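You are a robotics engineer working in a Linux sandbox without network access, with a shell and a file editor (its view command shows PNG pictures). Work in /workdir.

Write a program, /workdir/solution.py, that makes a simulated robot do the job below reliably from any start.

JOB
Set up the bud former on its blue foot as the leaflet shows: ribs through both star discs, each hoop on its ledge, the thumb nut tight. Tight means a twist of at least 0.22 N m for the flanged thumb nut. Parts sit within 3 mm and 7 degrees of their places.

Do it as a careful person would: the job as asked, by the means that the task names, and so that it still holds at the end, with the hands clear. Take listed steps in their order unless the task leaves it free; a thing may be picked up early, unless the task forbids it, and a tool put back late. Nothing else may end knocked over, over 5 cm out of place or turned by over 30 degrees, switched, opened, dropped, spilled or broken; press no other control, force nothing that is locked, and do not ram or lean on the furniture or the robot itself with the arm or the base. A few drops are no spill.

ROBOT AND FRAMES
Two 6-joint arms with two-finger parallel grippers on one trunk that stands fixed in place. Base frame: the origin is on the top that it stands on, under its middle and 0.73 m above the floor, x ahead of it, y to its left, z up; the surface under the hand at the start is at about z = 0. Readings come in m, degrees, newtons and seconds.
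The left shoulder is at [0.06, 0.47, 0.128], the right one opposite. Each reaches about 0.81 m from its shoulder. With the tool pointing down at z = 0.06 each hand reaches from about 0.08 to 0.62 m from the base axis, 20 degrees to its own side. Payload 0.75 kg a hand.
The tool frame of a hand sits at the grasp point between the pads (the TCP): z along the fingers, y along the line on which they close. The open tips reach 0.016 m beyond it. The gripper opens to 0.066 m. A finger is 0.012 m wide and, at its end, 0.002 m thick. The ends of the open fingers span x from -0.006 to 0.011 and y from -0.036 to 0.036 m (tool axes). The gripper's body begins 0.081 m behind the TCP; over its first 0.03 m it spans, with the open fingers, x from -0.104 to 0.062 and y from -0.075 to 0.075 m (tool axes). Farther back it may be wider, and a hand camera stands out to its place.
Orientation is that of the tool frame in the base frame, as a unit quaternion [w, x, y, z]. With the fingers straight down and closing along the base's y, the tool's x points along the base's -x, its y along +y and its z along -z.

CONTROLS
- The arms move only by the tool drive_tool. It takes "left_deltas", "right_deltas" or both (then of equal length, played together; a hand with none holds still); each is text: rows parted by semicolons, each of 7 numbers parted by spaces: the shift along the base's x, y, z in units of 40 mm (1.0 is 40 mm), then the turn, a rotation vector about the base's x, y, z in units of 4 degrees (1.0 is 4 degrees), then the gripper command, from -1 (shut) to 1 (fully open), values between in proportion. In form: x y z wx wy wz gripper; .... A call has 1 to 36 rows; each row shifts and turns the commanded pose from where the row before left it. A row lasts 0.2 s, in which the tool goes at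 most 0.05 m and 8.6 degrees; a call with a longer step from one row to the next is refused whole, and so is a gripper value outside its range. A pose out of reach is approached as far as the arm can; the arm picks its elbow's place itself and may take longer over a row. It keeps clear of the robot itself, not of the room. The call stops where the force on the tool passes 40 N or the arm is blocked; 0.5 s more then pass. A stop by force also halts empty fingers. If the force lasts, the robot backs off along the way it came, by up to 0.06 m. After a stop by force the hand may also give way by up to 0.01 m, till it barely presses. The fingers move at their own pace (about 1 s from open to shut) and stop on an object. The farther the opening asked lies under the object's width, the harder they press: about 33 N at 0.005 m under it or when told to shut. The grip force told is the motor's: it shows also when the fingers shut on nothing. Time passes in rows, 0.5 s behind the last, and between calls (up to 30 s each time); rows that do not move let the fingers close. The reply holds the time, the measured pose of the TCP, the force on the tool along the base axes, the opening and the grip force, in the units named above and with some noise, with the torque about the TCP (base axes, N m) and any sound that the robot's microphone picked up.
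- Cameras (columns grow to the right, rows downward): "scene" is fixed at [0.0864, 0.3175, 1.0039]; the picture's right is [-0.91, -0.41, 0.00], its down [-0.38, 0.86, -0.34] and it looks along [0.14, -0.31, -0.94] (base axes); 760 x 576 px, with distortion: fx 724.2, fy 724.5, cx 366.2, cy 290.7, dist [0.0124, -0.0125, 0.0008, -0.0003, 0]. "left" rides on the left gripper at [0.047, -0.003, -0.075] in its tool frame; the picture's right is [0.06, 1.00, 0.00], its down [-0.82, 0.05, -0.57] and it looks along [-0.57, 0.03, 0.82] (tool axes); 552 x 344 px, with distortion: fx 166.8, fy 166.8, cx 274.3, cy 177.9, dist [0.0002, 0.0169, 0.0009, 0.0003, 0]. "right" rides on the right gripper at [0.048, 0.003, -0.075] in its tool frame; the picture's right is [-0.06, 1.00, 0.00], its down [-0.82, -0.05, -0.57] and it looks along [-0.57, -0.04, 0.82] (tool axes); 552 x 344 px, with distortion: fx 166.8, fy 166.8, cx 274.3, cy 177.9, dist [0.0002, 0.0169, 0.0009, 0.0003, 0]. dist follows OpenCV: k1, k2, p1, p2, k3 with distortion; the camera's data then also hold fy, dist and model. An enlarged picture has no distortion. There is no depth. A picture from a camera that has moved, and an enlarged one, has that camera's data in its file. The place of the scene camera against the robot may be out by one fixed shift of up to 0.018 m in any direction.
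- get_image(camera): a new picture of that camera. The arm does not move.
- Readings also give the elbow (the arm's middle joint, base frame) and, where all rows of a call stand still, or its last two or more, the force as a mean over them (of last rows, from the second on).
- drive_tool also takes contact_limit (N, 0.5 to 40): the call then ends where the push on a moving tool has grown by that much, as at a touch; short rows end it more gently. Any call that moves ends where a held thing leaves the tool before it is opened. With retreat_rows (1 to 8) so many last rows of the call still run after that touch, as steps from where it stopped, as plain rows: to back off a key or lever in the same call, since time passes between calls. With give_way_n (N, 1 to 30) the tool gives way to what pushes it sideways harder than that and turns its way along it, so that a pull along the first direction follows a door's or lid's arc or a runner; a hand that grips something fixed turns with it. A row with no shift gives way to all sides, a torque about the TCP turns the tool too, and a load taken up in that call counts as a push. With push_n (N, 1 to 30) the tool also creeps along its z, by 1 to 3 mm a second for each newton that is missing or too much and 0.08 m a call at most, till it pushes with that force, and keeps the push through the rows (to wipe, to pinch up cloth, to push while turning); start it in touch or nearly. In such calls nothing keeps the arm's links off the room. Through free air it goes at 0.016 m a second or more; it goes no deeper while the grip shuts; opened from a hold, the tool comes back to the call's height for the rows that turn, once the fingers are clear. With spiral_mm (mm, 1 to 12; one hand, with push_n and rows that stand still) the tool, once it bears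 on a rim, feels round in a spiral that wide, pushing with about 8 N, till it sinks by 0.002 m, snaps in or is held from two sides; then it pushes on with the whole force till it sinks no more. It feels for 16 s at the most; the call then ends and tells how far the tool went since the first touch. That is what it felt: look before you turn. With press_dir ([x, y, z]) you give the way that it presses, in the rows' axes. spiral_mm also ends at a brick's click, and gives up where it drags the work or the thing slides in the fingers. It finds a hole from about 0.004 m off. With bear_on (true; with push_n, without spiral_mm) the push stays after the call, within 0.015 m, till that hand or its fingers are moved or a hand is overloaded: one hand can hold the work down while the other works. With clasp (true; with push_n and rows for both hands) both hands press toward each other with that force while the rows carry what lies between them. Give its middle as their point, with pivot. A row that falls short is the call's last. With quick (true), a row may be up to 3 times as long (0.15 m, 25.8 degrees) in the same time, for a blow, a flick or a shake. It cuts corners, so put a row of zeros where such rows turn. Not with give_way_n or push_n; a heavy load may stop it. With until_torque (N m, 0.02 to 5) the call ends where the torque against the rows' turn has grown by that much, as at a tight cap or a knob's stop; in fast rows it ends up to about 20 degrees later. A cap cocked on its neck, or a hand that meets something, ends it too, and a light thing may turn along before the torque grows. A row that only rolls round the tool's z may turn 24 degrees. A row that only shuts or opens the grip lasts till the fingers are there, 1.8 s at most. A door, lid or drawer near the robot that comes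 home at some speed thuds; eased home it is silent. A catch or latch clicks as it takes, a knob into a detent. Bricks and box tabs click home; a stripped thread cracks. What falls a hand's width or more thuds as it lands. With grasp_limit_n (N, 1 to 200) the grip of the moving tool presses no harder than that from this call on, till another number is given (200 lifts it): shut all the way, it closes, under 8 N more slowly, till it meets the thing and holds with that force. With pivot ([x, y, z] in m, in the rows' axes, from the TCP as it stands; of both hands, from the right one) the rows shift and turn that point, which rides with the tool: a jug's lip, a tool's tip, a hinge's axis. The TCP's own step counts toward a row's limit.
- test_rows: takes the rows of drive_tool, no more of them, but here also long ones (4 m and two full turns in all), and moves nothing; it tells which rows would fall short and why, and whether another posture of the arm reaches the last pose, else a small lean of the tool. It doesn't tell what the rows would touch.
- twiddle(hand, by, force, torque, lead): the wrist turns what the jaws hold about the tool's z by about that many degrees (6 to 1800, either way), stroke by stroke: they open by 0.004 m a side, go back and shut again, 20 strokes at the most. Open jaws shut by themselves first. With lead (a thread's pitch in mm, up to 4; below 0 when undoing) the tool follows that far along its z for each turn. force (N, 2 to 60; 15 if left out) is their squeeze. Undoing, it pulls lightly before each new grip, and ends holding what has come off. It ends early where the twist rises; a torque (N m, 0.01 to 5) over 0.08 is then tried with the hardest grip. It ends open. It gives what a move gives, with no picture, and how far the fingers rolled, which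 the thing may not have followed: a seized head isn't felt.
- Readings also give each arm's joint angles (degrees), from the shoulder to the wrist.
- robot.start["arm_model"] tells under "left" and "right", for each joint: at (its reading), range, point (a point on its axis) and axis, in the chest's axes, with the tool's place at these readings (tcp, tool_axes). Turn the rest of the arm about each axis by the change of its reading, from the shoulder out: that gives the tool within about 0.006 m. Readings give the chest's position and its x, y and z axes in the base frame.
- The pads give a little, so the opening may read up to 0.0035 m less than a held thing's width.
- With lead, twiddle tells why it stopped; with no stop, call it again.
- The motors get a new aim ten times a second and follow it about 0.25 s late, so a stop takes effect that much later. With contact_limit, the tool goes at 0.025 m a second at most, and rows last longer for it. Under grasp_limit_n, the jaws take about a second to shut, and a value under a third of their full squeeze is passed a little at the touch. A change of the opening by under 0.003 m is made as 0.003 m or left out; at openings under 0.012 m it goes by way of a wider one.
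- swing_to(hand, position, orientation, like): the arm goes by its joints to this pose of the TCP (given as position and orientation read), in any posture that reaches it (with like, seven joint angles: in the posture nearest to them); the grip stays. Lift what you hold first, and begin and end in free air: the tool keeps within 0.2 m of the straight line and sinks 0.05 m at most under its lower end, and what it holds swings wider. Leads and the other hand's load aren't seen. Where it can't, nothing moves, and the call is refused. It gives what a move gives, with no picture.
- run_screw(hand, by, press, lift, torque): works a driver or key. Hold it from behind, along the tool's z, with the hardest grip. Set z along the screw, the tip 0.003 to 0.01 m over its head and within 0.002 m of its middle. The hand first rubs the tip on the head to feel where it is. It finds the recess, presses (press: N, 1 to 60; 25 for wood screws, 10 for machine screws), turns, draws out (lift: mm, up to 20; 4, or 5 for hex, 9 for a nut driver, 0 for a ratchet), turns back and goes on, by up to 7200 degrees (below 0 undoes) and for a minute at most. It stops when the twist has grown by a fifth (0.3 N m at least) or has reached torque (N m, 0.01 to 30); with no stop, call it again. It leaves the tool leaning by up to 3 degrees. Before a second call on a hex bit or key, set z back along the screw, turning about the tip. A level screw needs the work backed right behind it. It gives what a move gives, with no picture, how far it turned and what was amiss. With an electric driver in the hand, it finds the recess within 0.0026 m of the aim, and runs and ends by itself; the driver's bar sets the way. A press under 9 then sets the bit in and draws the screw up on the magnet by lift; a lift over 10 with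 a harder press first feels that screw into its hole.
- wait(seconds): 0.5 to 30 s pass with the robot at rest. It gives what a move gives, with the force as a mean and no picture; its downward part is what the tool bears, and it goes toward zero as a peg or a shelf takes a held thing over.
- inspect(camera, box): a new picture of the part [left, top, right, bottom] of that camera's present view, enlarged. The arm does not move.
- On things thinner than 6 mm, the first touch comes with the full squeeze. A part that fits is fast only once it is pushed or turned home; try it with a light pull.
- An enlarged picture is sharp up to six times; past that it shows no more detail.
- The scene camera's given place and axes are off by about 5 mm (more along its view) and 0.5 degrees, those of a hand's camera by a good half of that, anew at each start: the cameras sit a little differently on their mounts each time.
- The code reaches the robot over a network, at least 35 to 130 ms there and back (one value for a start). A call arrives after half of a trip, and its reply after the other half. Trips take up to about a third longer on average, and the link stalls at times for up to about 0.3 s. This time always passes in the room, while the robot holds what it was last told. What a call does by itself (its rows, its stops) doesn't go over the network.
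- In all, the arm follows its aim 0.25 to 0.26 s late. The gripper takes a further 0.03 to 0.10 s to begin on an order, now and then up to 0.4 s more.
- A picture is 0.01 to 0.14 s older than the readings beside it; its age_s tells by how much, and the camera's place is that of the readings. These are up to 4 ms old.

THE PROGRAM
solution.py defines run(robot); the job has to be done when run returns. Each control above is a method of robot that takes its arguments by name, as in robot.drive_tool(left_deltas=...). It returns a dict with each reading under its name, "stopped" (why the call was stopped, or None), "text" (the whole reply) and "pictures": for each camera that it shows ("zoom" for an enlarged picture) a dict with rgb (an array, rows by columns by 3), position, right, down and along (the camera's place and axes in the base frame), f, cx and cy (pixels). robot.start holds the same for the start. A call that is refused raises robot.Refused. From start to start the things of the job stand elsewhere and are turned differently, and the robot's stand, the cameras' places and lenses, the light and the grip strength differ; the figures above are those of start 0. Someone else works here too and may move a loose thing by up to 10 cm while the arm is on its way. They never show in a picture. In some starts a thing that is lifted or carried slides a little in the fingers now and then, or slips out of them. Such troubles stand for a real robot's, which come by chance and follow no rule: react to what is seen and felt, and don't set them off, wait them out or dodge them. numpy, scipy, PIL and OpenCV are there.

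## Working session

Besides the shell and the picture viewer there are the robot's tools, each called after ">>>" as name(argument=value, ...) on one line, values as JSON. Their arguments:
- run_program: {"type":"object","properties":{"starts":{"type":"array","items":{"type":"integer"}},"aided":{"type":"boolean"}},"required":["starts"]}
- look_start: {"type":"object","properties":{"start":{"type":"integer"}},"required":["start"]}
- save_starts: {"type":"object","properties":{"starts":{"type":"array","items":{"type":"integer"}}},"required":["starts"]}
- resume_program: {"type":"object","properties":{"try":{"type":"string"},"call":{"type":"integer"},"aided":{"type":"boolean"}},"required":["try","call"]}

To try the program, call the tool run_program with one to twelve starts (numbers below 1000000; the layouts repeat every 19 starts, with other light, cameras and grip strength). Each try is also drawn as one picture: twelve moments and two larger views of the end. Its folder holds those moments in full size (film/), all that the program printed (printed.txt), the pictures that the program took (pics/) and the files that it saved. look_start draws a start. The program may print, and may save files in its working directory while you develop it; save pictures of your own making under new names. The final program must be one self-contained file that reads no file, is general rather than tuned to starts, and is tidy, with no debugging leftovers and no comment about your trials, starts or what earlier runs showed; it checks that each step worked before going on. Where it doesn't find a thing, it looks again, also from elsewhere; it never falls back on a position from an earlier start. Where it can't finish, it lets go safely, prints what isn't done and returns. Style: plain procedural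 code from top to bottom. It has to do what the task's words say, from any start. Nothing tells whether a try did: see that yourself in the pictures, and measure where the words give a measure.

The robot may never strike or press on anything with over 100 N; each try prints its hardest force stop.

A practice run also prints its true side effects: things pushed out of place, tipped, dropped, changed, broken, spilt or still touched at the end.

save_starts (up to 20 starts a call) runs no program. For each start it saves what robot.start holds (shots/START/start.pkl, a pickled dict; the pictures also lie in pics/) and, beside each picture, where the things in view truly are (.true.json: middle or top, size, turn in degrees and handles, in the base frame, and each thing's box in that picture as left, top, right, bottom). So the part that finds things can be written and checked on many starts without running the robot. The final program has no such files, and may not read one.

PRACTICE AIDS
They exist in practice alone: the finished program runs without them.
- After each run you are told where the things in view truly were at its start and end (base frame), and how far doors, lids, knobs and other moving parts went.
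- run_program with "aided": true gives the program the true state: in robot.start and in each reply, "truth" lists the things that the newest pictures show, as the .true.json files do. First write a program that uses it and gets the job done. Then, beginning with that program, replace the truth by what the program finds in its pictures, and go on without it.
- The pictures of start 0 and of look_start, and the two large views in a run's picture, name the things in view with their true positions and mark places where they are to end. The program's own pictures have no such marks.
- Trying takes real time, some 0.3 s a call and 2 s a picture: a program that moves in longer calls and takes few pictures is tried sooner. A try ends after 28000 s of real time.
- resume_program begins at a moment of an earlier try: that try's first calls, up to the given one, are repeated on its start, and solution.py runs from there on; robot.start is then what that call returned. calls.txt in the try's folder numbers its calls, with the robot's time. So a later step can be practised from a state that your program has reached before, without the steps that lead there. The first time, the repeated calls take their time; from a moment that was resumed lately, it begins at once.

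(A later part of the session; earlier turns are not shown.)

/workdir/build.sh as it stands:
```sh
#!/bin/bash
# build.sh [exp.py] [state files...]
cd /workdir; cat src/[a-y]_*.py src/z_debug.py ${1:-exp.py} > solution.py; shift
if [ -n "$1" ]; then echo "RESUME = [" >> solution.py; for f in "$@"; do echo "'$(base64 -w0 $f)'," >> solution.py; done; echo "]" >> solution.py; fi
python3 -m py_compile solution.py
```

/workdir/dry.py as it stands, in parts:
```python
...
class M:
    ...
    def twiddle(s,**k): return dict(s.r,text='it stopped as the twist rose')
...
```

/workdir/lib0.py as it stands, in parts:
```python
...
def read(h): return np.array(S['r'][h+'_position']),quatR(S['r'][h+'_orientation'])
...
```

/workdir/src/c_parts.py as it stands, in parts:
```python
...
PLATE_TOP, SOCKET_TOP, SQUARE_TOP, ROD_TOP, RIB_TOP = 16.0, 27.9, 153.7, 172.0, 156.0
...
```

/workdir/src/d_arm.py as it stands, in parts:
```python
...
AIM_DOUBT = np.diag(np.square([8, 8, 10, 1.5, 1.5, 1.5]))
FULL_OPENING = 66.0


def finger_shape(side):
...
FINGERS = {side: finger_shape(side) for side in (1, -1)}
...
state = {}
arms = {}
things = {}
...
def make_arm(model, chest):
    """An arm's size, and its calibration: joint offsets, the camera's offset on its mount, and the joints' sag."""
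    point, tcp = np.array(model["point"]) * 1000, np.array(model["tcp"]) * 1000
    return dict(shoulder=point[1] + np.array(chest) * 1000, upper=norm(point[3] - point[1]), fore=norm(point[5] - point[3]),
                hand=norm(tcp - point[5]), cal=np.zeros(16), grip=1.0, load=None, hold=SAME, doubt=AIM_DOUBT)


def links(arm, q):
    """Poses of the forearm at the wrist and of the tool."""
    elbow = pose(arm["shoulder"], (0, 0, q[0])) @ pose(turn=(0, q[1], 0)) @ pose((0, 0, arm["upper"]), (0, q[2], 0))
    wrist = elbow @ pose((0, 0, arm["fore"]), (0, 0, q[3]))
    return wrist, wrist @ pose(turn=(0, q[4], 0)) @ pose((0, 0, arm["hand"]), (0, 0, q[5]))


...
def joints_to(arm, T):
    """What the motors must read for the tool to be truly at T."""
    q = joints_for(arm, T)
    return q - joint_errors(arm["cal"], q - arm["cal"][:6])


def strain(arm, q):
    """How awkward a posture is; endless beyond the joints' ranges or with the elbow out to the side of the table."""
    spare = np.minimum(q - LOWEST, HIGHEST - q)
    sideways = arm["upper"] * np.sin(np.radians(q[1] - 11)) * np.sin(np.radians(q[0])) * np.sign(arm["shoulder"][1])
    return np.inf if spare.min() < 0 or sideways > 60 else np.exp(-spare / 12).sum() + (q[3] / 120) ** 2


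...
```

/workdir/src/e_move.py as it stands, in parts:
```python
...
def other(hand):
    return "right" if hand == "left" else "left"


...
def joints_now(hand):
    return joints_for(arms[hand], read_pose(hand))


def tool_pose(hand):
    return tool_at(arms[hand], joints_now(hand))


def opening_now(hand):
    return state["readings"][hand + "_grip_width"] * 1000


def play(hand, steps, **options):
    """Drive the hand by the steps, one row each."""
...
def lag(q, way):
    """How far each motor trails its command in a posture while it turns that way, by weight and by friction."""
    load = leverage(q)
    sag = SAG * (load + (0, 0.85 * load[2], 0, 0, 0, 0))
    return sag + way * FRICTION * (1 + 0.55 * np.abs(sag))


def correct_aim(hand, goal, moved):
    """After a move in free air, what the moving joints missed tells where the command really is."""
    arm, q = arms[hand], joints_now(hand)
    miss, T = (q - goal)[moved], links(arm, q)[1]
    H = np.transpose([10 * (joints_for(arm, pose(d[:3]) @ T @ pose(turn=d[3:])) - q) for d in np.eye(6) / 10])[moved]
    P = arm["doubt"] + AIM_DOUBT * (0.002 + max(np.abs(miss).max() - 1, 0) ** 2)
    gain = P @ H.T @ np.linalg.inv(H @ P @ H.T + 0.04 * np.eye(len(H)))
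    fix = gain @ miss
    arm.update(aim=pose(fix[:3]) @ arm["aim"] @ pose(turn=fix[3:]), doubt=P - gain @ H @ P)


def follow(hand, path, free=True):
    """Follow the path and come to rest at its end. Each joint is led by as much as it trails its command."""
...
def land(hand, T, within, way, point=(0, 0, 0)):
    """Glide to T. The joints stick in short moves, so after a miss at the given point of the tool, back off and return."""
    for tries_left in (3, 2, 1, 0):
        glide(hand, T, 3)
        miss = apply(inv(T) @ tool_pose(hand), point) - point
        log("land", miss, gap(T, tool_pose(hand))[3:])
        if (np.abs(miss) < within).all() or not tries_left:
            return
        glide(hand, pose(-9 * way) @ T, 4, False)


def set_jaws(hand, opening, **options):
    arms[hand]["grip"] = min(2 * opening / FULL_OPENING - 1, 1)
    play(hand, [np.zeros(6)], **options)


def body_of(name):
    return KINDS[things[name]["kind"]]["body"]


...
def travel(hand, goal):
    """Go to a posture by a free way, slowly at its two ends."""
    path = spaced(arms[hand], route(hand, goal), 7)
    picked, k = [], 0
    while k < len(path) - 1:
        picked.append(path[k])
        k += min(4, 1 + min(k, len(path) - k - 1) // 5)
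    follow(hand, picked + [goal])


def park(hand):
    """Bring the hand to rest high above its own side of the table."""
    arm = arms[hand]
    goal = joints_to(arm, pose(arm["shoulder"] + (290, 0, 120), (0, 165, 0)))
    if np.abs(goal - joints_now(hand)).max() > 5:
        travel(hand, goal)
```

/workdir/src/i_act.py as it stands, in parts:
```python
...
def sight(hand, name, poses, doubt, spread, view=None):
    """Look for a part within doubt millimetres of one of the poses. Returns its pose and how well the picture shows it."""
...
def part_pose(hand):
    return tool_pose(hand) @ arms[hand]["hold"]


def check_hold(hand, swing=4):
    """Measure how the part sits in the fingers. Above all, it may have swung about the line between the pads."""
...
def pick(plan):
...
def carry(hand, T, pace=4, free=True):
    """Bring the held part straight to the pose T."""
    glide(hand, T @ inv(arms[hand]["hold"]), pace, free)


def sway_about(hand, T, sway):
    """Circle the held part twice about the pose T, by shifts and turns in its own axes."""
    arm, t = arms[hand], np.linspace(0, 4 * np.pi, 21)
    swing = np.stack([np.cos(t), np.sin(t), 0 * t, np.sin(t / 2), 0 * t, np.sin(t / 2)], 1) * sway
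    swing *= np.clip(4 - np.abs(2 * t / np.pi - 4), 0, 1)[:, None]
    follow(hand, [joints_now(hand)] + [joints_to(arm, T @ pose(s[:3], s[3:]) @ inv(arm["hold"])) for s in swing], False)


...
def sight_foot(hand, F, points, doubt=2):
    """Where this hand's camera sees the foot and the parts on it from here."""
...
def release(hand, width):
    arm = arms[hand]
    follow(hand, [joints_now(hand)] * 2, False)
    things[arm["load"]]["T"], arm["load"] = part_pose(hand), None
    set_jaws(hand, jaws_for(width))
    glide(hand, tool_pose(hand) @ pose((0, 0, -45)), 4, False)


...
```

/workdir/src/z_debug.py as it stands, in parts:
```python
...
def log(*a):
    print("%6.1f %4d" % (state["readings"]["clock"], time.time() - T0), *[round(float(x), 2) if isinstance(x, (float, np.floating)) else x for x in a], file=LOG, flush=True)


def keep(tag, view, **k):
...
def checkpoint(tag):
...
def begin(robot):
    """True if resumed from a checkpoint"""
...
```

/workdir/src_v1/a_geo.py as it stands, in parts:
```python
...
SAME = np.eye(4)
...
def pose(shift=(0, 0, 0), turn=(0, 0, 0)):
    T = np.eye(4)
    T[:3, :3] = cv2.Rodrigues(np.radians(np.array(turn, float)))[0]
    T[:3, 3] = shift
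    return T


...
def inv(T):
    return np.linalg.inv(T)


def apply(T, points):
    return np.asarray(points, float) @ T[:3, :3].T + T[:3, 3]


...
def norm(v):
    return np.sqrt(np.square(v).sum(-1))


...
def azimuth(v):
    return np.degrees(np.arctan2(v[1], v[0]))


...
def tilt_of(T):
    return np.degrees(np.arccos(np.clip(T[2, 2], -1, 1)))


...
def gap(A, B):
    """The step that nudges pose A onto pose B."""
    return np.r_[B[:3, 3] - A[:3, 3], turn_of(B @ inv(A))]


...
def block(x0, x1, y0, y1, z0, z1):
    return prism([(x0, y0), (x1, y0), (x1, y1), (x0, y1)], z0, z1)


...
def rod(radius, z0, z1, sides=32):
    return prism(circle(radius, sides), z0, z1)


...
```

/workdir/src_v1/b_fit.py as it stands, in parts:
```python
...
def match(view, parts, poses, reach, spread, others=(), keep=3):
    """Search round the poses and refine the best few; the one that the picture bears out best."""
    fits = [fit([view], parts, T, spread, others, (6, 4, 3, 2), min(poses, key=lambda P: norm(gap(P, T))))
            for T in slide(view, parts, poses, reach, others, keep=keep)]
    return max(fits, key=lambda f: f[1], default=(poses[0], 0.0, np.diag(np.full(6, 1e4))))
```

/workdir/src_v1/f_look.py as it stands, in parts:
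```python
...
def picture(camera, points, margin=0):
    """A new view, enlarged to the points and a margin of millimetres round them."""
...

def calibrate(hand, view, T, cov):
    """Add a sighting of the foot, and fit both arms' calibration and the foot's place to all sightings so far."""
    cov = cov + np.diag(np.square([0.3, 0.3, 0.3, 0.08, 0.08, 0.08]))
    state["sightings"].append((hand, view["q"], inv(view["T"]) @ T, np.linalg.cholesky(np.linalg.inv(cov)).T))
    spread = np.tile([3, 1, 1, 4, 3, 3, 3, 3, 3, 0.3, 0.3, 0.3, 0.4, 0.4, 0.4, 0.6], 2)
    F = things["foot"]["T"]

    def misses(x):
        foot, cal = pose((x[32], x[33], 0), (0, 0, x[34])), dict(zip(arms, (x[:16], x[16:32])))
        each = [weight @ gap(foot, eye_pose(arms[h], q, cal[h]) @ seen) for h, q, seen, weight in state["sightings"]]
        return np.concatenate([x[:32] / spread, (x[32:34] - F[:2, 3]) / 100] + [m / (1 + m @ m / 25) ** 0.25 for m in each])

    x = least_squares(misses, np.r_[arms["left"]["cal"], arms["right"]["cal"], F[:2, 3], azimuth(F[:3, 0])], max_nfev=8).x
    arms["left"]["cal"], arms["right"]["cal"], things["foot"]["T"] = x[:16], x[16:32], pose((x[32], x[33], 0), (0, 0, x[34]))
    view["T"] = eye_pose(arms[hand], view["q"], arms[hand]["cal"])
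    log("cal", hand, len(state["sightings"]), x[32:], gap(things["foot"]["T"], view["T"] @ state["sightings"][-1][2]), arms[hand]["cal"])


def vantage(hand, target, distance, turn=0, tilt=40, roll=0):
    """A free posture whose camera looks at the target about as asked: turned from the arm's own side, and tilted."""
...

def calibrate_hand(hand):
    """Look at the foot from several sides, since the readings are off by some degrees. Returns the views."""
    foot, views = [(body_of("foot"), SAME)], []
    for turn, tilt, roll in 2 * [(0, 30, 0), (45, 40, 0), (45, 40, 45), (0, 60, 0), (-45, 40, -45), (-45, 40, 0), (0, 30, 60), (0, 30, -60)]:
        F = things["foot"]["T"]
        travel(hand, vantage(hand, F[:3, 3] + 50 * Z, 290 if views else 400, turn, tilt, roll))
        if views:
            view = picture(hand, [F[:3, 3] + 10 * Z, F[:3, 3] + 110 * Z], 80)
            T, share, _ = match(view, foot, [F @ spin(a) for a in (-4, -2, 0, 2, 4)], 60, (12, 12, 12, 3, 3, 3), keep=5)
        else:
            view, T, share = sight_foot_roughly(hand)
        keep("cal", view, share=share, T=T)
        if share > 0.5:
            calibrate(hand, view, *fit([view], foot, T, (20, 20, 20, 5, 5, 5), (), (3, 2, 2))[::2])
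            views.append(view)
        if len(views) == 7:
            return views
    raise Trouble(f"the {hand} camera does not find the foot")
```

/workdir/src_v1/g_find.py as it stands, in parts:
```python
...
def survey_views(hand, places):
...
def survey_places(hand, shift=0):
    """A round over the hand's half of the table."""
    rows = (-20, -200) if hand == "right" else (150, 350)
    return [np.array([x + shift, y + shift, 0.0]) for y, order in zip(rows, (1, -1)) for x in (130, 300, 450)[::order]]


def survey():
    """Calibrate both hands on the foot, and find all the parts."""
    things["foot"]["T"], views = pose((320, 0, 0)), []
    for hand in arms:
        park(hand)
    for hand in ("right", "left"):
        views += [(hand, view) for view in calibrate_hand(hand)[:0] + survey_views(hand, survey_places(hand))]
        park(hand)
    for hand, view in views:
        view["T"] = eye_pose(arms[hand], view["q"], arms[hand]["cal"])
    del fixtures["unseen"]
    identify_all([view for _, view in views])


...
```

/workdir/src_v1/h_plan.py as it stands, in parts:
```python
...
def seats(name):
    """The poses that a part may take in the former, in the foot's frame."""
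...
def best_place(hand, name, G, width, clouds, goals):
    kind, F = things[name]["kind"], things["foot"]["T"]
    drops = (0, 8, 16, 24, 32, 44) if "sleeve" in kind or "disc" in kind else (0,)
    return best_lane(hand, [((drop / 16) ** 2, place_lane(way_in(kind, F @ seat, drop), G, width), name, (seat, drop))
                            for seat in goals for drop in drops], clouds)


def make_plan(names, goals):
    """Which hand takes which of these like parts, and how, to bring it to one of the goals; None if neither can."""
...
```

```bash
cd /workdir && python3 - <<'E'
s=open('src/d_arm.py').read()
s=s.replace("FULL_OPENING = 66.0\n","FULL_OPENING = 66.0\nFINGERTIPS = np.array([2.5, 0, 16])\n")
s=s.replace("hold=SAME, doubt=AIM_DOUBT)","hold=SAME, doubt=AIM_DOUBT, tips=[])")
open('src/d_arm.py','w').write(s)

s=open('src/e_move.py').read()
s=s.replace('''    P = arm["doubt"] + AIM_DOUBT * (0.002 + max(np.abs(miss).max() - 1, 0) ** 2)
    gain = P @ H.T @ np.linalg.inv(H @ P @ H.T + 0.04 * np.eye(len(H)))''','''    P = arm["doubt"] + 0.002 * AIM_DOUBT
    gain = P @ H.T @ np.linalg.inv(H @ P @ H.T + (0.04 + max(np.abs(miss).max() - 1, 0) ** 2) * np.eye(len(H)))''')
s=s.replace('''    follow(hand, picked + [goal])
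''','''    follow(hand, picked + [goal])
    if np.abs(joints_now(hand) - goal).max() > 1.5:
        forget_aim(hand)
''')
s=s.replace('''def correct_aim(''','''def forget_aim(hand):
    """Where the command is not known, take it that the arm rests just behind it."""
    q = joints_now(hand)
    arms[hand].update(aim=links(arms[hand], q + lag(q, 0))[1], doubt=AIM_DOUBT)


def correct_aim(''')
s=s.replace('''    for tries_left in (3, 2, 1, 0):''','''    for tries_left in range(5, -1, -1):''')
s=s.replace('''def set_jaws(hand, opening, **options):
    arms[hand]["grip"] = min(2 * opening / FULL_OPENING - 1, 1)
    play(hand, [np.zeros(6)], **options)''','''def set_jaws(hand, opening):
    arms[hand]["grip"] = np.clip(2 * opening / FULL_OPENING - 1, -1, 1)
    play(hand, [np.zeros(6)])''')
open('src/e_move.py','w').write(s)

s=open('src/f_look.py').read()
s=s.replace('''def calibrate(hand, view''','''def sight_fingers(hand):
    """Note where the camera sees the point between its own fingertips."""
    arm, T = arms[hand], tool_pose(hand)
    view = dict(picture(hand, apply(T, block(-15, 15, -45, 45, -10, 18))), fingers=())
    parts = [(body, pose((0, side * (opening_now(hand) + 1) / 2, 0))) for side, body in FINGERS.items()]
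    T, share, _ = match(view, parts, [T], 40, (3, 3, 3, 0.3, 0.3, 0.3))
    log("tips", share, apply(inv(tool_pose(hand)) @ T, FINGERTIPS) - FINGERTIPS)
    if share > 0.75:
        arm["tips"].append(apply(arm["mount"] @ inv(view["T"]) @ T, FINGERTIPS))


def calibrate(hand, view''')
s=s.replace('''        return np.concatenate([x[:32] / spread''','''        each += [apply(pose(cal[h][6:9], cal[h][9:12]), tips) - FINGERTIPS for h in arms for tips in arms[h]["tips"]]
        return np.concatenate([x[:32] / spread''')
s=s.replace('''        if views:
            view = picture(hand, [F[:3, 3] + 10''','''        sight_fingers(hand)
        if views:
            view = picture(hand, [F[:3, 3] + 10''')
s=s.replace('''    foot, views = [(body_of("foot"), SAME)], []
''','''    foot, views = [(body_of("foot"), SAME)], []
    set_jaws(hand, FULL_OPENING)
''')
open('src/f_look.py','w').write(s)
s=open('src/g_find.py').read()
s=s.replace('''        views += [(hand, view) for view in calibrate_hand(hand)[:0] + survey_views(hand, survey_places(hand))]
''','''        calibrate_hand(hand)
        views += [(hand, view) for view in survey_views(hand, survey_places(hand))]
''')
open('src/g_find.py','w').write(s)
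s=open('src/h_plan.py').read()
s=s.replace('''if "sleeve" in kind or "disc" in kind else (0,)''','''if kind not in ("rib", "nut") else (0,)''')
open('src/h_plan.py','w').write(s)
E
cp exp.py exp_rib.py
cat > exp.py <<'E'


def say(tag, r):
    state["readings"].update(r)
    log(tag, [l for l in r["text"].split("\n") if not l.startswith(("left_", "right_", "chest", "clock"))], r["stopped"])


def look_nut(hand, tag, z0=150):
    F = things["foot"]["T"]
    view = picture(hand, apply(F, rod(30, 140, 200)), 5)
    T, share = sight(hand, "nut", [F @ pose((0, 0, z), (0, 0, a)) for z in range(150, 180, 4) for a in (0, 15)], 5, (3, 3, 3, 4, 4, 10), view)
    log("NUT", tag, share, gap(F, T))
    return T


def run(robot):
    try:
        if not begin(robot):
            survey()
            log([n for n, t in things.items() if t["T"] is None])
            checkpoint("surveyed")
        F = things["foot"]["T"]
        plan = make_plan(["nut"], seats("nut")); hand = plan["hand"]; arm = arms[hand]; seat = plan["seat"]
        log("PLAN nut", hand, plan["cost"], 180 - tilt_of(plan["grasp"]))
        pick(plan)
        at = lambda z: F @ pose((0, 0, z - seat[2, 3])) @ seat
        travel(hand, joints_to(arm, at(ROD_TOP + 14) @ inv(arm["hold"])))
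        check_hold(hand)
        F = sight_foot(hand, F, rod(20, 90, ROD_TOP))
        eye = other(hand)
        travel(eye, vantage(eye, F[:3, 3] + 165 * Z, 260, 0, 75))
        look_nut(eye, "above")
        land(hand, at(ROD_TOP + 4) @ inv(arm["hold"]), 1.0, -Z, arm["hold"][:3, 3])
        for z in (168, 163, 158):
            carry(hand, at(z), 2, False)
            log("down", z, gap(at(z), part_pose(hand)), np.array(state["readings"][hand + "_contact_force"]))
            look_nut(eye, "down")
        sway_about(hand, at(162), np.array([2, 2, 0, 0, 0, 0]))
        log("swayed", gap(at(z), part_pose(hand)))
        look_nut(eye, "swayed")
        release(hand, 29)
        things["nut"]["T"] = N = look_nut(eye, "released")
        checkpoint("released")
        park(hand); park(eye)
        hand = min(arms, key=lambda h: norm(F[:3, 3] - arms[h]["shoulder"])); arm = arms[hand]; eye = other(hand)
        options = [pose(N[:3, 3], (0, 0, azimuth(N[:3, 0]) + 15 + a)) @ pose((0, 0, 22), (0, 180, 0)) for a in range(0, 360, 30)]
        P = min(options, key=lambda P: strain(arm, joints_to(arm, P)) + abs(joints_to(arm, P)[5]) / 100)
        set_jaws(hand, 44)
        travel(hand, joints_to(arm, pose((0, 0, 25)) @ P))
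        N2 = look_nut(hand, "own")
        P = pose(N2[:3, 3] - N[:3, 3]) @ P
        travel(eye, vantage(eye, F[:3, 3] + 165 * Z, 260, 0, 75))
        land(hand, P, 1, -Z)
        log("q", joints_now(hand))
        for k in range(7):
            before = tool_pose(hand)
            say("twiddle", state["robot"].twiddle(hand=hand, by=360 if k < 2 else 1200, force=15, torque=0.35, lead=1.25))
            log("moved", gap(before, tool_pose(hand)), joints_now(hand), opening_now(hand))
            if look_nut(eye, "turned")[2, 3] < 155.5 and k > 2:
                break
    except Exception:
        log(traceback.format_exc()); print(traceback.format_exc()[-150:])
        for hand in arms:
            keep("end", picture(hand, [tool_pose(hand)[:3, 3]], 80))
        keep("end", picture("scene", [things["foot"]["T"][:3, 3] + 80 * Z], 120))
E
./build.sh && time python3 dry.py runs/017_start0/state_56.pkl; grep -v pic /tmp/dry/log.txt | tail -4 | cut -c1-190
```

```text
 157.9    1 PLAN nut right 4.51 20.0

 236.5    2 NUT turned 0.9 [  0.   0. 166.   0.   0.   0.]
 236.5    2 twiddle ['it stopped as the twist rose'] None
 236.5    2 moved [ 0.  0.  0.  0. -0.  0.] [58.01 43.94 37.74  2.69 98.95 14.01] 43.99
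 236.5    2 NUT turned 0.9 [  0.   0. 166.   0.   0.   0.]
real	0m3.596s
user	0m3.851s
sys	0m0.064s
```

```bash
cd /workdir && ls && wc -l src/*.py exp.py exp_rib.py && cat build.sh && cat exp.py
```

```text
__pycache__
build.sh
dev.py
dry.py
exp.py
exp_rib.py
exp_t.py
lg.sh
lib0.py
mont.py
pics
runs
shots
sm.py
solution.py
src
src_v1
start0
sv.py
t1.py
t10.py
t11.py
t12.py
t13.py
t14.py
t15.py
t16.py
t17.py
t18.py
t19.py
t2.py
t20.py
t21.py
t22.py
t23.py
t24.py
t25.py
t26.py
t27.py
t28.py
t3.py
t4.py
t5.py
t6.py
t7.py
t8.py
t9.py
v
  153 src/a_geo.py
  157 src/b_fit.py
  112 src/c_parts.py
   88 src/d_arm.py
  208 src/e_move.py
  117 src/f_look.py
  178 src/g_find.py
   93 src/h_plan.py
  185 src/i_act.py
   93 src/z_debug.py
   65 exp.py
  139 exp_rib.py
 1588 total
#!/bin/bash
# build.sh [exp.py] [state files...]
cd /workdir; cat src/[a-y]_*.py src/z_debug.py ${1:-exp.py} > solution.py; shift
if [ -n "$1" ]; then echo "RESUME = [" >> solution.py; for f in "$@"; do echo "'$(base64 -w0 $f)'," >> solution.py; done; echo "]" >> solution.py; fi
python3 -m py_compile solution.py


def say(tag, r):
    state["readings"].update(r)
    log(tag, [l for l in r["text"].split("\n") if not l.startswith(("left_", "right_", "chest", "clock"))], r["stopped"])


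def look_nut(hand, tag, z0=150):
    F = things["foot"]["T"]
    view = picture(hand, apply(F, rod(30, 140, 200)), 5)
    T, share = sight(hand, "nut", [F @ pose((0, 0, z), (0, 0, a)) for z in range(150, 180, 4) for a in (0, 15)], 5, (3, 3, 3, 4, 4, 10), view)
    log("NUT", tag, share, gap(F, T))
    return T


def run(robot):
    try:
        if not begin(robot):
            survey()
            log([n for n, t in things.items() if t["T"] is None])
            checkpoint("surveyed")
        F = things["foot"]["T"]
        plan = make_plan(["nut"], seats("nut")); hand = plan["hand"]; arm = arms[hand]; seat = plan["seat"]
        log("PLAN nut", hand, plan["cost"], 180 - tilt_of(plan["grasp"]))
        pick(plan)
        at = lambda z: F @ pose((0, 0, z - seat[2, 3])) @ seat
        travel(hand, joints_to(arm, at(ROD_TOP + 14) @ inv(arm["hold"])))
        check_hold(hand)
        F = sight_foot(hand, F, rod(20, 90, ROD_TOP))
        eye = other(hand)
        travel(eye, vantage(eye, F[:3, 3] + 165 * Z, 260, 0, 75))
        look_nut(eye, "above")
        land(hand, at(ROD_TOP + 4) @ inv(arm["hold"]), 1.0, -Z, arm["hold"][:3, 3])
        for z in (168, 163, 158):
            carry(hand, at(z), 2, False)
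            log("down", z, gap(at(z), part_pose(hand)), np.array(state["readings"][hand + "_contact_force"]))
            look_nut(eye, "down")
        sway_about(hand, at(162), np.array([2, 2, 0, 0, 0, 0]))
        log("swayed", gap(at(z), part_pose(hand)))
        look_nut(eye, "swayed")
        release(hand, 29)
        things["nut"]["T"] = N = look_nut(eye, "released")
        checkpoint("released")
        park(hand); park(eye)
        hand = min(arms, key=lambda h: norm(F[:3, 3] - arms[h]["shoulder"])); arm = arms[hand]; eye = other(hand)
        options = [pose(N[:3, 3], (0, 0, azimuth(N[:3, 0]) + 15 + a)) @ pose((0, 0, 22), (0, 180, 0)) for a in range(0, 360, 30)]
        P = min(options, key=lambda P: strain(arm, joints_to(arm, P)) + abs(joints_to(arm, P)[5]) / 100)
        set_jaws(hand, 44)
        travel(hand, joints_to(arm, pose((0, 0, 25)) @ P))
        N2 = look_nut(hand, "own")
        P = pose(N2[:3, 3] - N[:3, 3]) @ P
        travel(eye, vantage(eye, F[:3, 3] + 165 * Z, 260, 0, 75))
        land(hand, P, 1, -Z)
        log("q", joints_now(hand))
        for k in range(7):
            before = tool_pose(hand)
            say("twiddle", state["robot"].twiddle(hand=hand, by=360 if k < 2 else 1200, force=15, torque=0.35, lead=1.25))
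            log("moved", gap(before, tool_pose(hand)), joints_now(hand), opening_now(hand))
            if look_nut(eye, "turned")[2, 3] < 155.5 and k > 2:
                break
    except Exception:
        log(traceback.format_exc()); print(traceback.format_exc()[-150:])
        for hand in arms:
            keep("end", picture(hand, [tool_pose(hand)[:3, 3]], 80))
        keep("end", picture("scene", [things["foot"]["T"][:3, 3] + 80 * Z], 120))
```

```bash
cd /workdir && cat src/a_geo.py src/b_fit.py src/c_parts.py
```

```text
from itertools import product

import cv2
import numpy as np
from scipy.optimize import least_squares
from scipy.spatial import ConvexHull
from scipy.spatial.transform import Rotation

# Lengths are in millimetres and angles in degrees. A pose is a 4 x 4 matrix.

X, Y, Z = np.eye(3)
SAME = np.eye(4)


# ---------------------------------------------------------------- poses

def pose(shift=(0, 0, 0), turn=(0, 0, 0)):
    T = np.eye(4)
    T[:3, :3] = cv2.Rodrigues(np.radians(np.array(turn, float)))[0]
    T[:3, 3] = shift
    return T


def spin(angle):
    return pose(turn=(0, 0, angle))


def inv(T):
    return np.linalg.inv(T)


def apply(T, points):
    return np.asarray(points, float) @ T[:3, :3].T + T[:3, 3]


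def turn_of(T):
    axis = np.array([T[2, 1] - T[1, 2], T[0, 2] - T[2, 0], T[1, 0] - T[0, 1]]) / 2
    return np.degrees(axis if norm(axis) < 1e-3 and np.trace(T) > 3 else cv2.Rodrigues(T[:3, :3].copy())[0][:, 0])


def norm(v):
    return np.sqrt(np.square(v).sum(-1))


def unit(v):
    return v / np.maximum(norm(v), 1e-9)[..., None]


def azimuth(v):
    return np.degrees(np.arctan2(v[1], v[0]))


def heading(angle):
    return np.array([np.cos(np.radians(angle)), np.sin(np.radians(angle)), 0.0])


def wrap(angle, period=360):
    return (angle + period / 2) % period - period / 2


def tilt_of(T):
    return np.degrees(np.arccos(np.clip(T[2, 2], -1, 1)))


def nudged(T, step):
    """T shifted by step[:3] and turned about its own origin by step[3:], in the outer frame's axes."""
    N = pose(turn=step[3:]) @ T
    N[:3, 3] = T[:3, 3] + step[:3]
    return N


def gap(A, B):
    """The step that nudges pose A onto pose B."""
    return np.r_[B[:3, 3] - A[:3, 3], turn_of(B @ inv(A))]


# ---------------------------------------------------------------- shapes

def prism(outline, z0, z1):
    return np.array([[x, y, z] for z in (z0, z1) for x, y in outline], float)


def block(x0, x1, y0, y1, z0, z1):
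    return prism([(x0, y0), (x1, y0), (x1, y1), (x0, y1)], z0, z1)


def circle(radius, sides=48, start=0):
    return [radius * heading(start + 360 * k / sides)[:2] for k in range(sides)]


def rod(radius, z0, z1, sides=32):
    return prism(circle(radius, sides), z0, z1)


def around(pieces, count):
    return [apply(spin(360 * k / count), p) for k in range(count) for p in pieces]


def shape(pieces, spacing=1.5):
    """A rigid body made of convex pieces: their bounding planes, and points on its edges and on its skin."""
    planes, rows, skin = [], [], []
    for index, corners in enumerate(pieces):
        hull = ConvexHull(corners)
        planes.append(hull.equations[np.unique(hull.equations.round(4) + 0.0, axis=0, return_index=True)[1]])
        for face, neighbours in enumerate(hull.neighbors):
            triangle = corners[hull.simplices[face]]
            count = int(norm(triangle - np.roll(triangle, 1, 0)).max() / (2.5 * spacing)) + 1
            i, j = np.triu_indices(count + 1)
            skin.append(np.stack([i, j - i, count - j], 1) @ triangle / count)
            for k, other in enumerate(neighbours):
                n1, n2 = hull.equations[face, :3], hull.equations[other, :3]
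                if other > face and n1 @ n2 < 0.9995:
                    a, b = np.delete(triangle, k, 0)
                    count = max(1, round(norm(b - a) / spacing))
                    rows += [[index, *a + (b - a) * (m + 0.5) / count, *unit(b - a), *n1, *n2] for m in range(count)]
    rows, corners = np.array(rows), np.vstack(pieces)
    for index, p in enumerate(planes):
        rows = rows[((rows[:, 1:4] @ p[:, :3].T + p[:, 3]).max(1) > 0.02) | (rows[:, 0] == index)]
    skin = np.vstack([corners, *skin])
    skin = skin[np.unique((skin // (2.5 * spacing)).astype(int), axis=0, return_index=True)[1]]
    middle = (corners.min(0) + corners.max(0)) / 2
    return dict(planes=planes, points=rows[:, 1:4], along=rows[:, 4:7], n1=rows[:, 7:10], n2=rows[:, 10:],
                corners=corners, skin=skin, middle=middle, radius=norm(corners - middle).max())


def hidden(points, eye, bodies):
    """Which points one of the (shape, pose) bodies hides from the eye."""
    out = np.zeros(len(points), bool)
    for body, T in bodies:
        e, p = apply(inv(T), eye), apply(inv(T), points)
        near = np.flatnonzero(~out & (norm(np.cross(unit(p - e), body["middle"] - e)) < body["radius"]))
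        for planes in body["planes"] if len(near) else ():
            start = planes[:, :3] @ e + planes[:, 3] + 0.1
            end = p[near] @ planes[:, :3].T + planes[:, 3] + 0.1
            cross = start / np.where(np.abs(start - end) < 1e-9, 1e-9, start - end)
            enter = np.where(start > 0, np.where(end < 0, cross, 2), 0).max(1)
            leave = np.where((start <= 0) & (end > 0), cross, 1).min(1)
            out[near] |= enter < leave
    return out


def clearance(bodies, cloud):
    """How near the (shape, pose) bodies come to the table or to a point of the cloud, 40 at the most."""
    least = 40
    for body, T in bodies:
        offset = cloud - apply(T, body["middle"])
        near = apply(inv(T), cloud[np.einsum("ij,ij->i", offset, offset) < (body["radius"] + least) ** 2])
        least = min(least, apply(T, body["corners"])[:, 2].min())
        for planes in body["planes"] if len(near) else ():
            least = min(least, (planes[:, :3] @ near.T + planes[:, 3:]).max(0).min())
        if least < 0:
            break
    return least


# ---------------------------------------------------------------- fitting shapes to pictures

def make_view(picture):
    """A picture with its camera's pose and its colour gradients."""
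    T = np.eye(4)
    axes = np.stack([picture["right"], picture["down"], picture["along"]], 1)
    T[:3, :3] = Rotation.from_matrix(axes).as_matrix()
    T[:3, 3] = np.array(picture["position"]) * 1000
    rgb = np.ascontiguousarray(picture["rgb"])
    soft = cv2.GaussianBlur(np.sqrt(rgb.astype(np.float32) + 8) * 16, (0, 0), 0.9)
    slopes = np.dstack([cv2.Sobel(soft, -1, 1, 0, scale=0.125), cv2.Sobel(soft, -1, 0, 1, scale=0.125)])
    return dict(T=T, rgb=rgb, slopes=slopes, f=np.array([picture["f"], picture.get("fy", picture["f"])]),
                centre=np.array([picture["cx"], picture["cy"]]), dist=picture.get("dist"))


def project(view, points):
    p = apply(inv(view["T"]), points)
    xy = p[..., :2] / np.maximum(p[..., 2:], 1e-3)
    if view["dist"] is not None:
        k1, k2, p1, p2, _ = view["dist"]
        xy = np.clip(xy, -3, 3)
        x, y, r2 = xy[..., 0], xy[..., 1], (xy ** 2).sum(-1)
        s = 1 + k1 * r2 + k2 * r2 ** 2
        xy = np.stack([x * s + 2 * p1 * x * y + p2 * (r2 + 2 * x * x), y * s + p1 * (r2 + 2 * y * y) + 2 * p2 * x * y], -1)
    return xy * view["f"] + view["centre"]


def in_frame(view, uv, margin=3):
    size = np.array(view["rgb"].shape[1::-1])
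    return ((uv >= margin) & (uv < size - margin)).all(-1)


def sample(image, uv):
    uv = uv.astype(np.float32)
    return cv2.remap(image, uv[..., 0], uv[..., 1], cv2.INTER_LINEAR, borderMode=cv2.BORDER_CONSTANT)


def edge_strength(view, uv, normal):
    """How sharply the colour changes along the normals, less a share of its change across them."""
    gx, gy = sample(view["slopes"][..., :3], uv), sample(view["slopes"][..., 3:], uv)
    nx, ny = normal[..., :1], normal[..., 1:]
    return np.maximum(norm(gx * nx + gy * ny) - 0.7 * norm(gx * ny - gy * nx), 0)


def seen_edges(view, bodies, others=(), most=900):
    """Points and directions along those edges of the (shape, pose) bodies that the view should show."""
    eye, points, along = view["T"][:3, 3], [], []
    for body, T in bodies:
        ray = unit(apply(inv(T), eye) - body["points"])
        f1, f2 = (ray * body["n1"]).sum(1) > 0, (ray * body["n2"]).sum(1) > 0
        sharp = (body["n1"] * body["n2"]).sum(1) < 0.7
        keep = ((f1 != f2) | (sharp & f1)) & (np.abs((ray * body["along"]).sum(1)) < 0.97)
        points.append(apply(T, body["points"][keep]))
        along.append(body["along"][keep] @ T[:3, :3].T)
    points, along = np.vstack(points), np.vstack(along)
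    keep = np.flatnonzero(in_frame(view, project(view, points)))
    keep = np.random.default_rng(0).permutation(keep)[:2 * most]
    keep = keep[~hidden(points[keep], eye, [*bodies, *others])][:most]
    return points[keep], along[keep]


def edge_normals(view, points, along):
    uv = project(view, points)
    d = unit(project(view, points + 0.2 * along) - uv)
    return uv, np.stack([-d[..., 1], d[..., 0]], -1)


def edge_offsets(view, uv, normal, reach):
    """For each point, how many pixels along its normal the likeliest edge lies, and how plain it is."""
    steps = np.arange(-np.ceil(reach) - 1, np.ceil(reach) + 1.1, 0.5)
    s = edge_strength(view, uv[:, None] + normal[:, None] * steps[:, None], normal[:, None])
    left, mid, right = s[:, :-2], s[:, 1:-1], s[:, 2:]
    plain = mid / (mid + 3.0) * ((mid >= left) & (mid > right) & (mid > 0.8))
    best = (plain * np.exp(-0.5 * (steps[1:-1] / (0.7 * reach)) ** 2)).argmax(1)
    k = np.arange(len(uv)), best
    fine = 0.25 * (right[k] - left[k]) / np.maximum(2 * mid[k] - left[k] - right[k], 1e-6)
    return steps[1:-1][best] + np.clip(fine, -0.25, 0.25), plain[k]


def fit(views, parts, T, spread, others=(), reaches=(8, 5, 3, 2), prior=None):
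    """Refine the pose T of a group of (shape, pose within the group) parts on the edges in the views.

    spread is the doubt about the prior pose, as six numbers or as a covariance. Returns the pose, the share of
    the expected edges that the pictures bear out, and the covariance that is left.
    """
    prior = T if prior is None else prior
    spread = np.array(spread, float)
    trust = np.diag(spread ** -2.0) if spread.ndim == 1 else np.linalg.inv(spread)
    info, share = trust, 0.0
    for stage, reach in enumerate(reaches):
        if stage in (0, 2):
            edges = [seen_edges(v, [(b, T @ P) for b, P in parts], [*others, *v.get("fingers", ())]) for v in views]
            edges = [(v, apply(inv(T), p), a @ T[:3, :3]) for v, (p, a) in zip(views, edges) if len(p) >= 8]
        if not edges:
            break
        for _ in range(3):
            rows, offsets, plains = [], [], []
            for view, local, along in edges:
                points = apply(T, local)
                uv, normal = edge_normals(view, points, along @ T[:3, :3].T)
                offset, plain = edge_offsets(view, uv, normal, reach)
                slope = np.stack([((project(view, points + 0.05 * e) - uv) * normal).sum(1) * 20 for e in (X, Y, Z)], 1)
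                rows.append(np.hstack([slope, np.radians(np.cross(points - T[:3, 3], slope))]))
                offsets.append(offset)
                plains.append(plain)
            J, offset, plain = np.vstack(rows), np.concatenate(offsets), np.concatenate(plains)
            step = np.zeros(6)
            for _ in range(4):
                miss = offset - J @ step
                weight = plain / (1 + (miss / (0.35 * reach)) ** 2) ** 2 * min(1, 150 / len(plain))
                info = trust + J.T @ (J * weight[:, None])
                step = np.linalg.solve(info, J.T @ (weight * offset) + trust @ gap(T, prior))
            T = nudged(T, step)
            share = np.mean((plain > 0.25) & (np.abs(miss) < 1.2))
    return T, share, np.linalg.inv(info)


def edge_maps(view, blur):
    """Edge strength for each of eight directions, spread over a few pixels."""
    if ("maps", blur) not in view:
        gx, gy, maps = view["slopes"][..., :3], view["slopes"][..., 3:], []
        for k in range(8):
            nx, ny = heading(22.5 * k)[:2].astype(np.float32)
            s = np.maximum(norm(gx * nx + gy * ny) - 1.5 * norm(gx * ny - gy * nx), 0)
            s = cv2.GaussianBlur(s / (s + 5), (0, 0), blur)
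            maps.append(s - cv2.GaussianBlur(s, (0, 0), 4 * blur))
        view["maps", blur] = np.array(maps)
    return view["maps", blur]


def slide(view, parts, poses, reach, others=(), blur=1.5, keep=3, most=300, weight=1):
    """Slide the parts' outline over the picture by up to reach pixels, for each pose; the best few results."""
    maps, reach, found = edge_maps(view, blur), int(reach), []
    padded = np.pad(maps, ((0, 0), (reach, reach), (reach, reach)))
    for T in poses:
        points, along = seen_edges(view, [(b, T @ P) for b, P in parts], [*others, *view.get("fingers", ())], most)
        if len(points) < 8:
            continue
        uv, normal = edge_normals(view, points, along)
        kinds = np.round(np.degrees(np.arctan2(normal[:, 1], normal[:, 0])) / 22.5).astype(int) % 8
        score = sum(padded[k, v:v + 2 * reach + 1, u:u + 2 * reach + 1] for k, (u, v) in zip(kinds, uv.round().astype(int)))
        score = score * np.float32(weight) / len(points)
        depth = np.median(apply(inv(view["T"]), points)[:, 2])
        peaks = np.argwhere((score > 0) & (score == cv2.dilate(score, np.ones((7, 7), np.uint8))))
        for v, u in peaks[np.argsort(-score[tuple(peaks.T)])[:keep]]:
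            shift = view["T"][:3, :2] @ ((np.array([u, v]) - reach) / view["f"] * depth)
            found.append((score[v, u], pose(shift) @ T))
    return [T for _, T in sorted(found, key=lambda f: -f[0])[:keep]]


def match(view, parts, poses, reach, spread, others=(), keep=3):
    """Search round the poses and refine the best few; the one that the picture bears out best."""
    fits = [fit([view], parts, T, spread, others, (6, 4, 3, 2), min(poses, key=lambda P: norm(gap(P, T))))
            for T in slide(view, parts, poses, reach, others, keep=keep)]
    return max(fits, key=lambda f: f[1], default=(poses[0], 0.0, np.diag(np.full(6, 1e4))))


# ---------------------------------------------------------------- the parts of the kit

PLATE_TOP, SOCKET_TOP, SQUARE_TOP, ROD_TOP, RIB_TOP = 16.0, 27.9, 153.7, 172.0, 156.0
RACK_TOP, RACK_PITCH = 12.0, 36.0
RACK_MIDDLE = pose((-33, -3.5 * RACK_PITCH, RACK_TOP))


def foot_pieces():
    walls = [block(16.8, 49.5, 3.43, 6.3, PLATE_TOP, SOCKET_TOP), block(16.8, 49.5, -6.3, -3.43, PLATE_TOP, SOCKET_TOP),
             block(16.8, 19.68, -3.43, 3.43, PLATE_TOP, SOCKET_TOP), block(46.65, 49.5, -3.43, 3.43, PLATE_TOP, SOCKET_TOP)]
    tip = np.vstack([rod(3.94, SQUARE_TOP, ROD_TOP - 0.9, 24), rod(3.04, SQUARE_TOP, ROD_TOP, 24)])
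    return [block(-4.82, 4.82, -4.82, 4.82, PLATE_TOP, SQUARE_TOP), tip, rod(75, 0, PLATE_TOP - 1.5, 72)] + around(walls, 8)


def disc_pieces(radius):
    """Eight teeth round a core with a square hole. The slots lie at whole multiples of 45 degrees."""
    mouth = np.degrees(np.arcsin(3.4 / radius))
    a, b = (19.3, 3.4), apply(spin(45), (19.3, -3.4, 0))[:2]
    tooth = prism([a, *[radius * heading(t)[:2] for t in np.linspace(mouth, 45 - mouth, 6)], b], 0, 8)
    half = np.array([(5.3, 5.3), a, b, 19.3 * heading(45)[:2]])
    return around([prism([*half, *half * (1, -1)], 0, 8)], 4) + around([tooth], 8)


def rib_pieces():
    """x runs outward from the former's axis and z upward from the end of the tab."""
    outlines = [[(46, 0), (46, 14.85)], [(46, 14.85), (62.2, 26.8), (70.85, 42.2), (72, 55.2)],
                [(66.1, 55.2), (66.1, 62.5), (63.55, 76.3), (59, 89.3)],
                [(53.1, 89.3), (53.1, 95.6), (49.1, 108.6), (43.1, 119.75)], [(37.1, 119.75), (37.1, 125.6), (27.9, 140)]]
    return [np.array([(r, y, z) for r, z in [(20, o[0][1]), *o, (20, o[-1][1])] for y in (-3, 3)], float) for o in outlines]


def rack_pieces():
    """The board and sockets that the ribs come in, with the first rib's frame at the origin."""
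    sockets = [block(16.5, 49.4, k * RACK_PITCH - 5.3, k * RACK_PITCH + 5.3, 0, 13.1) for k in range(8)]
    return [block(-2.8, 69, -20, 7 * RACK_PITCH + 20, -RACK_TOP, 0)] + sockets


def hoop_pieces(radius):
    wire = [(radius + r, 0, z) for r, z in circle(1.6, 8)]
    return around([np.vstack([wire, apply(spin(10), wire)])], 36)


def grasp(point, lean, depth, flip=0, side=0):
    """The tool's pose on a part: it closes along the part's y on the point, which lies depth beyond the TCP."""
    return pose(point, (side, 0, 0)) @ pose(turn=(0, 180 - lean, 0)) @ spin(flip) @ pose((-2.5, 0, -depth))


def sleeve_kind(height):
    ends = [SAME, pose((0, 0, height), (0, 180, 0))]
    return dict(pieces=[rod(12, 0, height), rod(7.45, -0.1, height + 0.1)],
                turns=[end @ spin(a) for end in ends for a in range(0, 360, 15)],
                rests={height: [SAME], 12: [spin(a) @ pose((-height / 2, 0, 12), (0, 90, 0)) for a in range(0, 180, 12)]},
                grasps=[(0.0, 24, grasp((0, 0, height - 11), lean, 8)) for lean in range(-100, 101, 10)])


def disc_kind(radius):
    """A disc is wider than the jaws, so they pinch two or three of its teeth by the outer corners."""
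    grasps = []
    for teeth in (2, 3):
        x, y, _ = radius * heading(22.5 * teeth - np.degrees(np.arcsin(3.4 / radius)))
        for lean, flip, low, turn in product(range(-10, 51, 10), (0, 180), (-2, 1.5), (0, 45)) if y < 30 else ():
            G = grasp((0, 0, 0), lean, 16, flip)
            pad = apply(G, np.vstack([np.linspace((a, 0, 16), (b, 0, -29.4), 90) for a, b in ((-2.6, -19.5), (7.6, 16.4))]))
            lift = low - pad[:, 2].min()
            front = pad[np.abs(pad[:, 2] + lift - 4) < 4, 0].max()
            cost = abs(lean - 15) / 30 + (low > 0) + (teeth == 2)
            grasps.append((cost, 2 * y, spin(turn + 22.5 * teeth) @ pose((2.8 - x - front, 0, lift)) @ G))
    return dict(pieces=disc_pieces(radius), turns=[spin(a) for a in range(0, 360, 90)], grasps=grasps,
                rests={z + 8: [pose((0, 0, z), (0, 0, a)) for a in range(0, 45, 5)] for z in (24, 0)})


def rib_kind():
    grasps = [(abs(lean + 15) / 40 + (z - 70) / 80, 6, grasp((r, 0, z), lean, 8, flip))
              for (r, z), lean, flip in product(((28, 126), (33, 113), (41, 100), (49, 84), (55, 68)), range(-80, 41, 10), (0, 180))]
    return dict(pieces=rib_pieces(), turns=[SAME], grasps=grasps,
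                rests={6: [spin(a) @ pose((0, 0, 3), (side, 0, 0)) @ pose((-46, 0, -70)) for side in (90, -90) for a in range(0, 360, 5)]})


def hoop_kind(radius):
    grasps = [(abs(lean) / 30 + abs(side) / 20, 4, grasp((0, radius, 0), lean, 11.5, flip, side))
              for lean, flip, side in product(range(-30, 31, 15), (0, 180), (0, -15, -24, -33))]
    return dict(pieces=hoop_pieces(radius), turns=[spin(a) for a in range(0, 360, 10)],
                grasps=grasps, rests={z: [pose((0, 0, z))] for z in (30, 2)})


def nut_kind():
    return dict(pieces=[rod(27, 0, 3.8), rod(15, 3.8, 20, 12), rod(4.5, -0.1, 20.1)],
                turns=[spin(a) for a in range(0, 360, 30)], rests={4: [spin(a) for a in (0, 10, 20)]},
                grasps=[(abs(lean) / 8, 29, spin(15) @ grasp((0, 0, 13), lean, 10)) for lean in range(-30, 31, 10)])


def make_kinds():
    """For each kind of part: its shape, the turns that map it onto itself, its ways to rest and to be held."""
    kinds = {"short sleeve": sleeve_kind(36), "long sleeve": sleeve_kind(52),
             "wide disc": disc_kind(42), "narrow disc": disc_kind(33), "rib": rib_kind(),
             "large hoop": hoop_kind(69.5), "middle hoop": hoop_kind(56.5), "small hoop": hoop_kind(40.5),
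             "nut": nut_kind(), "foot": dict(pieces=foot_pieces()),
             "rack": dict(pieces=rack_pieces(), rests={18: [spin(a) @ RACK_MIDDLE for a in range(0, 180, 2)]})}
    for kind in kinds.values():
        kind["body"] = shape(kind["pieces"])
        kind["hull"] = shape([np.vstack(kind["pieces"])], 10)
    return kinds


KINDS = make_kinds()
RIBS = [f"rib {k + 1}" for k in range(8)]
HOOPS = ["large hoop", "middle hoop", "small hoop"]
SEAT_HEIGHTS = {"short sleeve": PLATE_TOP, "wide disc": 52, "long sleeve": 60, "narrow disc": 112, "rib": PLATE_TOP,
                "large hoop": 73, "middle hoop": 107, "small hoop": 137.5, "nut": RIB_TOP}
LEAFLET = shape([apply(pose(turn=(0, 30.5, 0)), block(0, 1, -212, 212, 0, 300))], 5)
```

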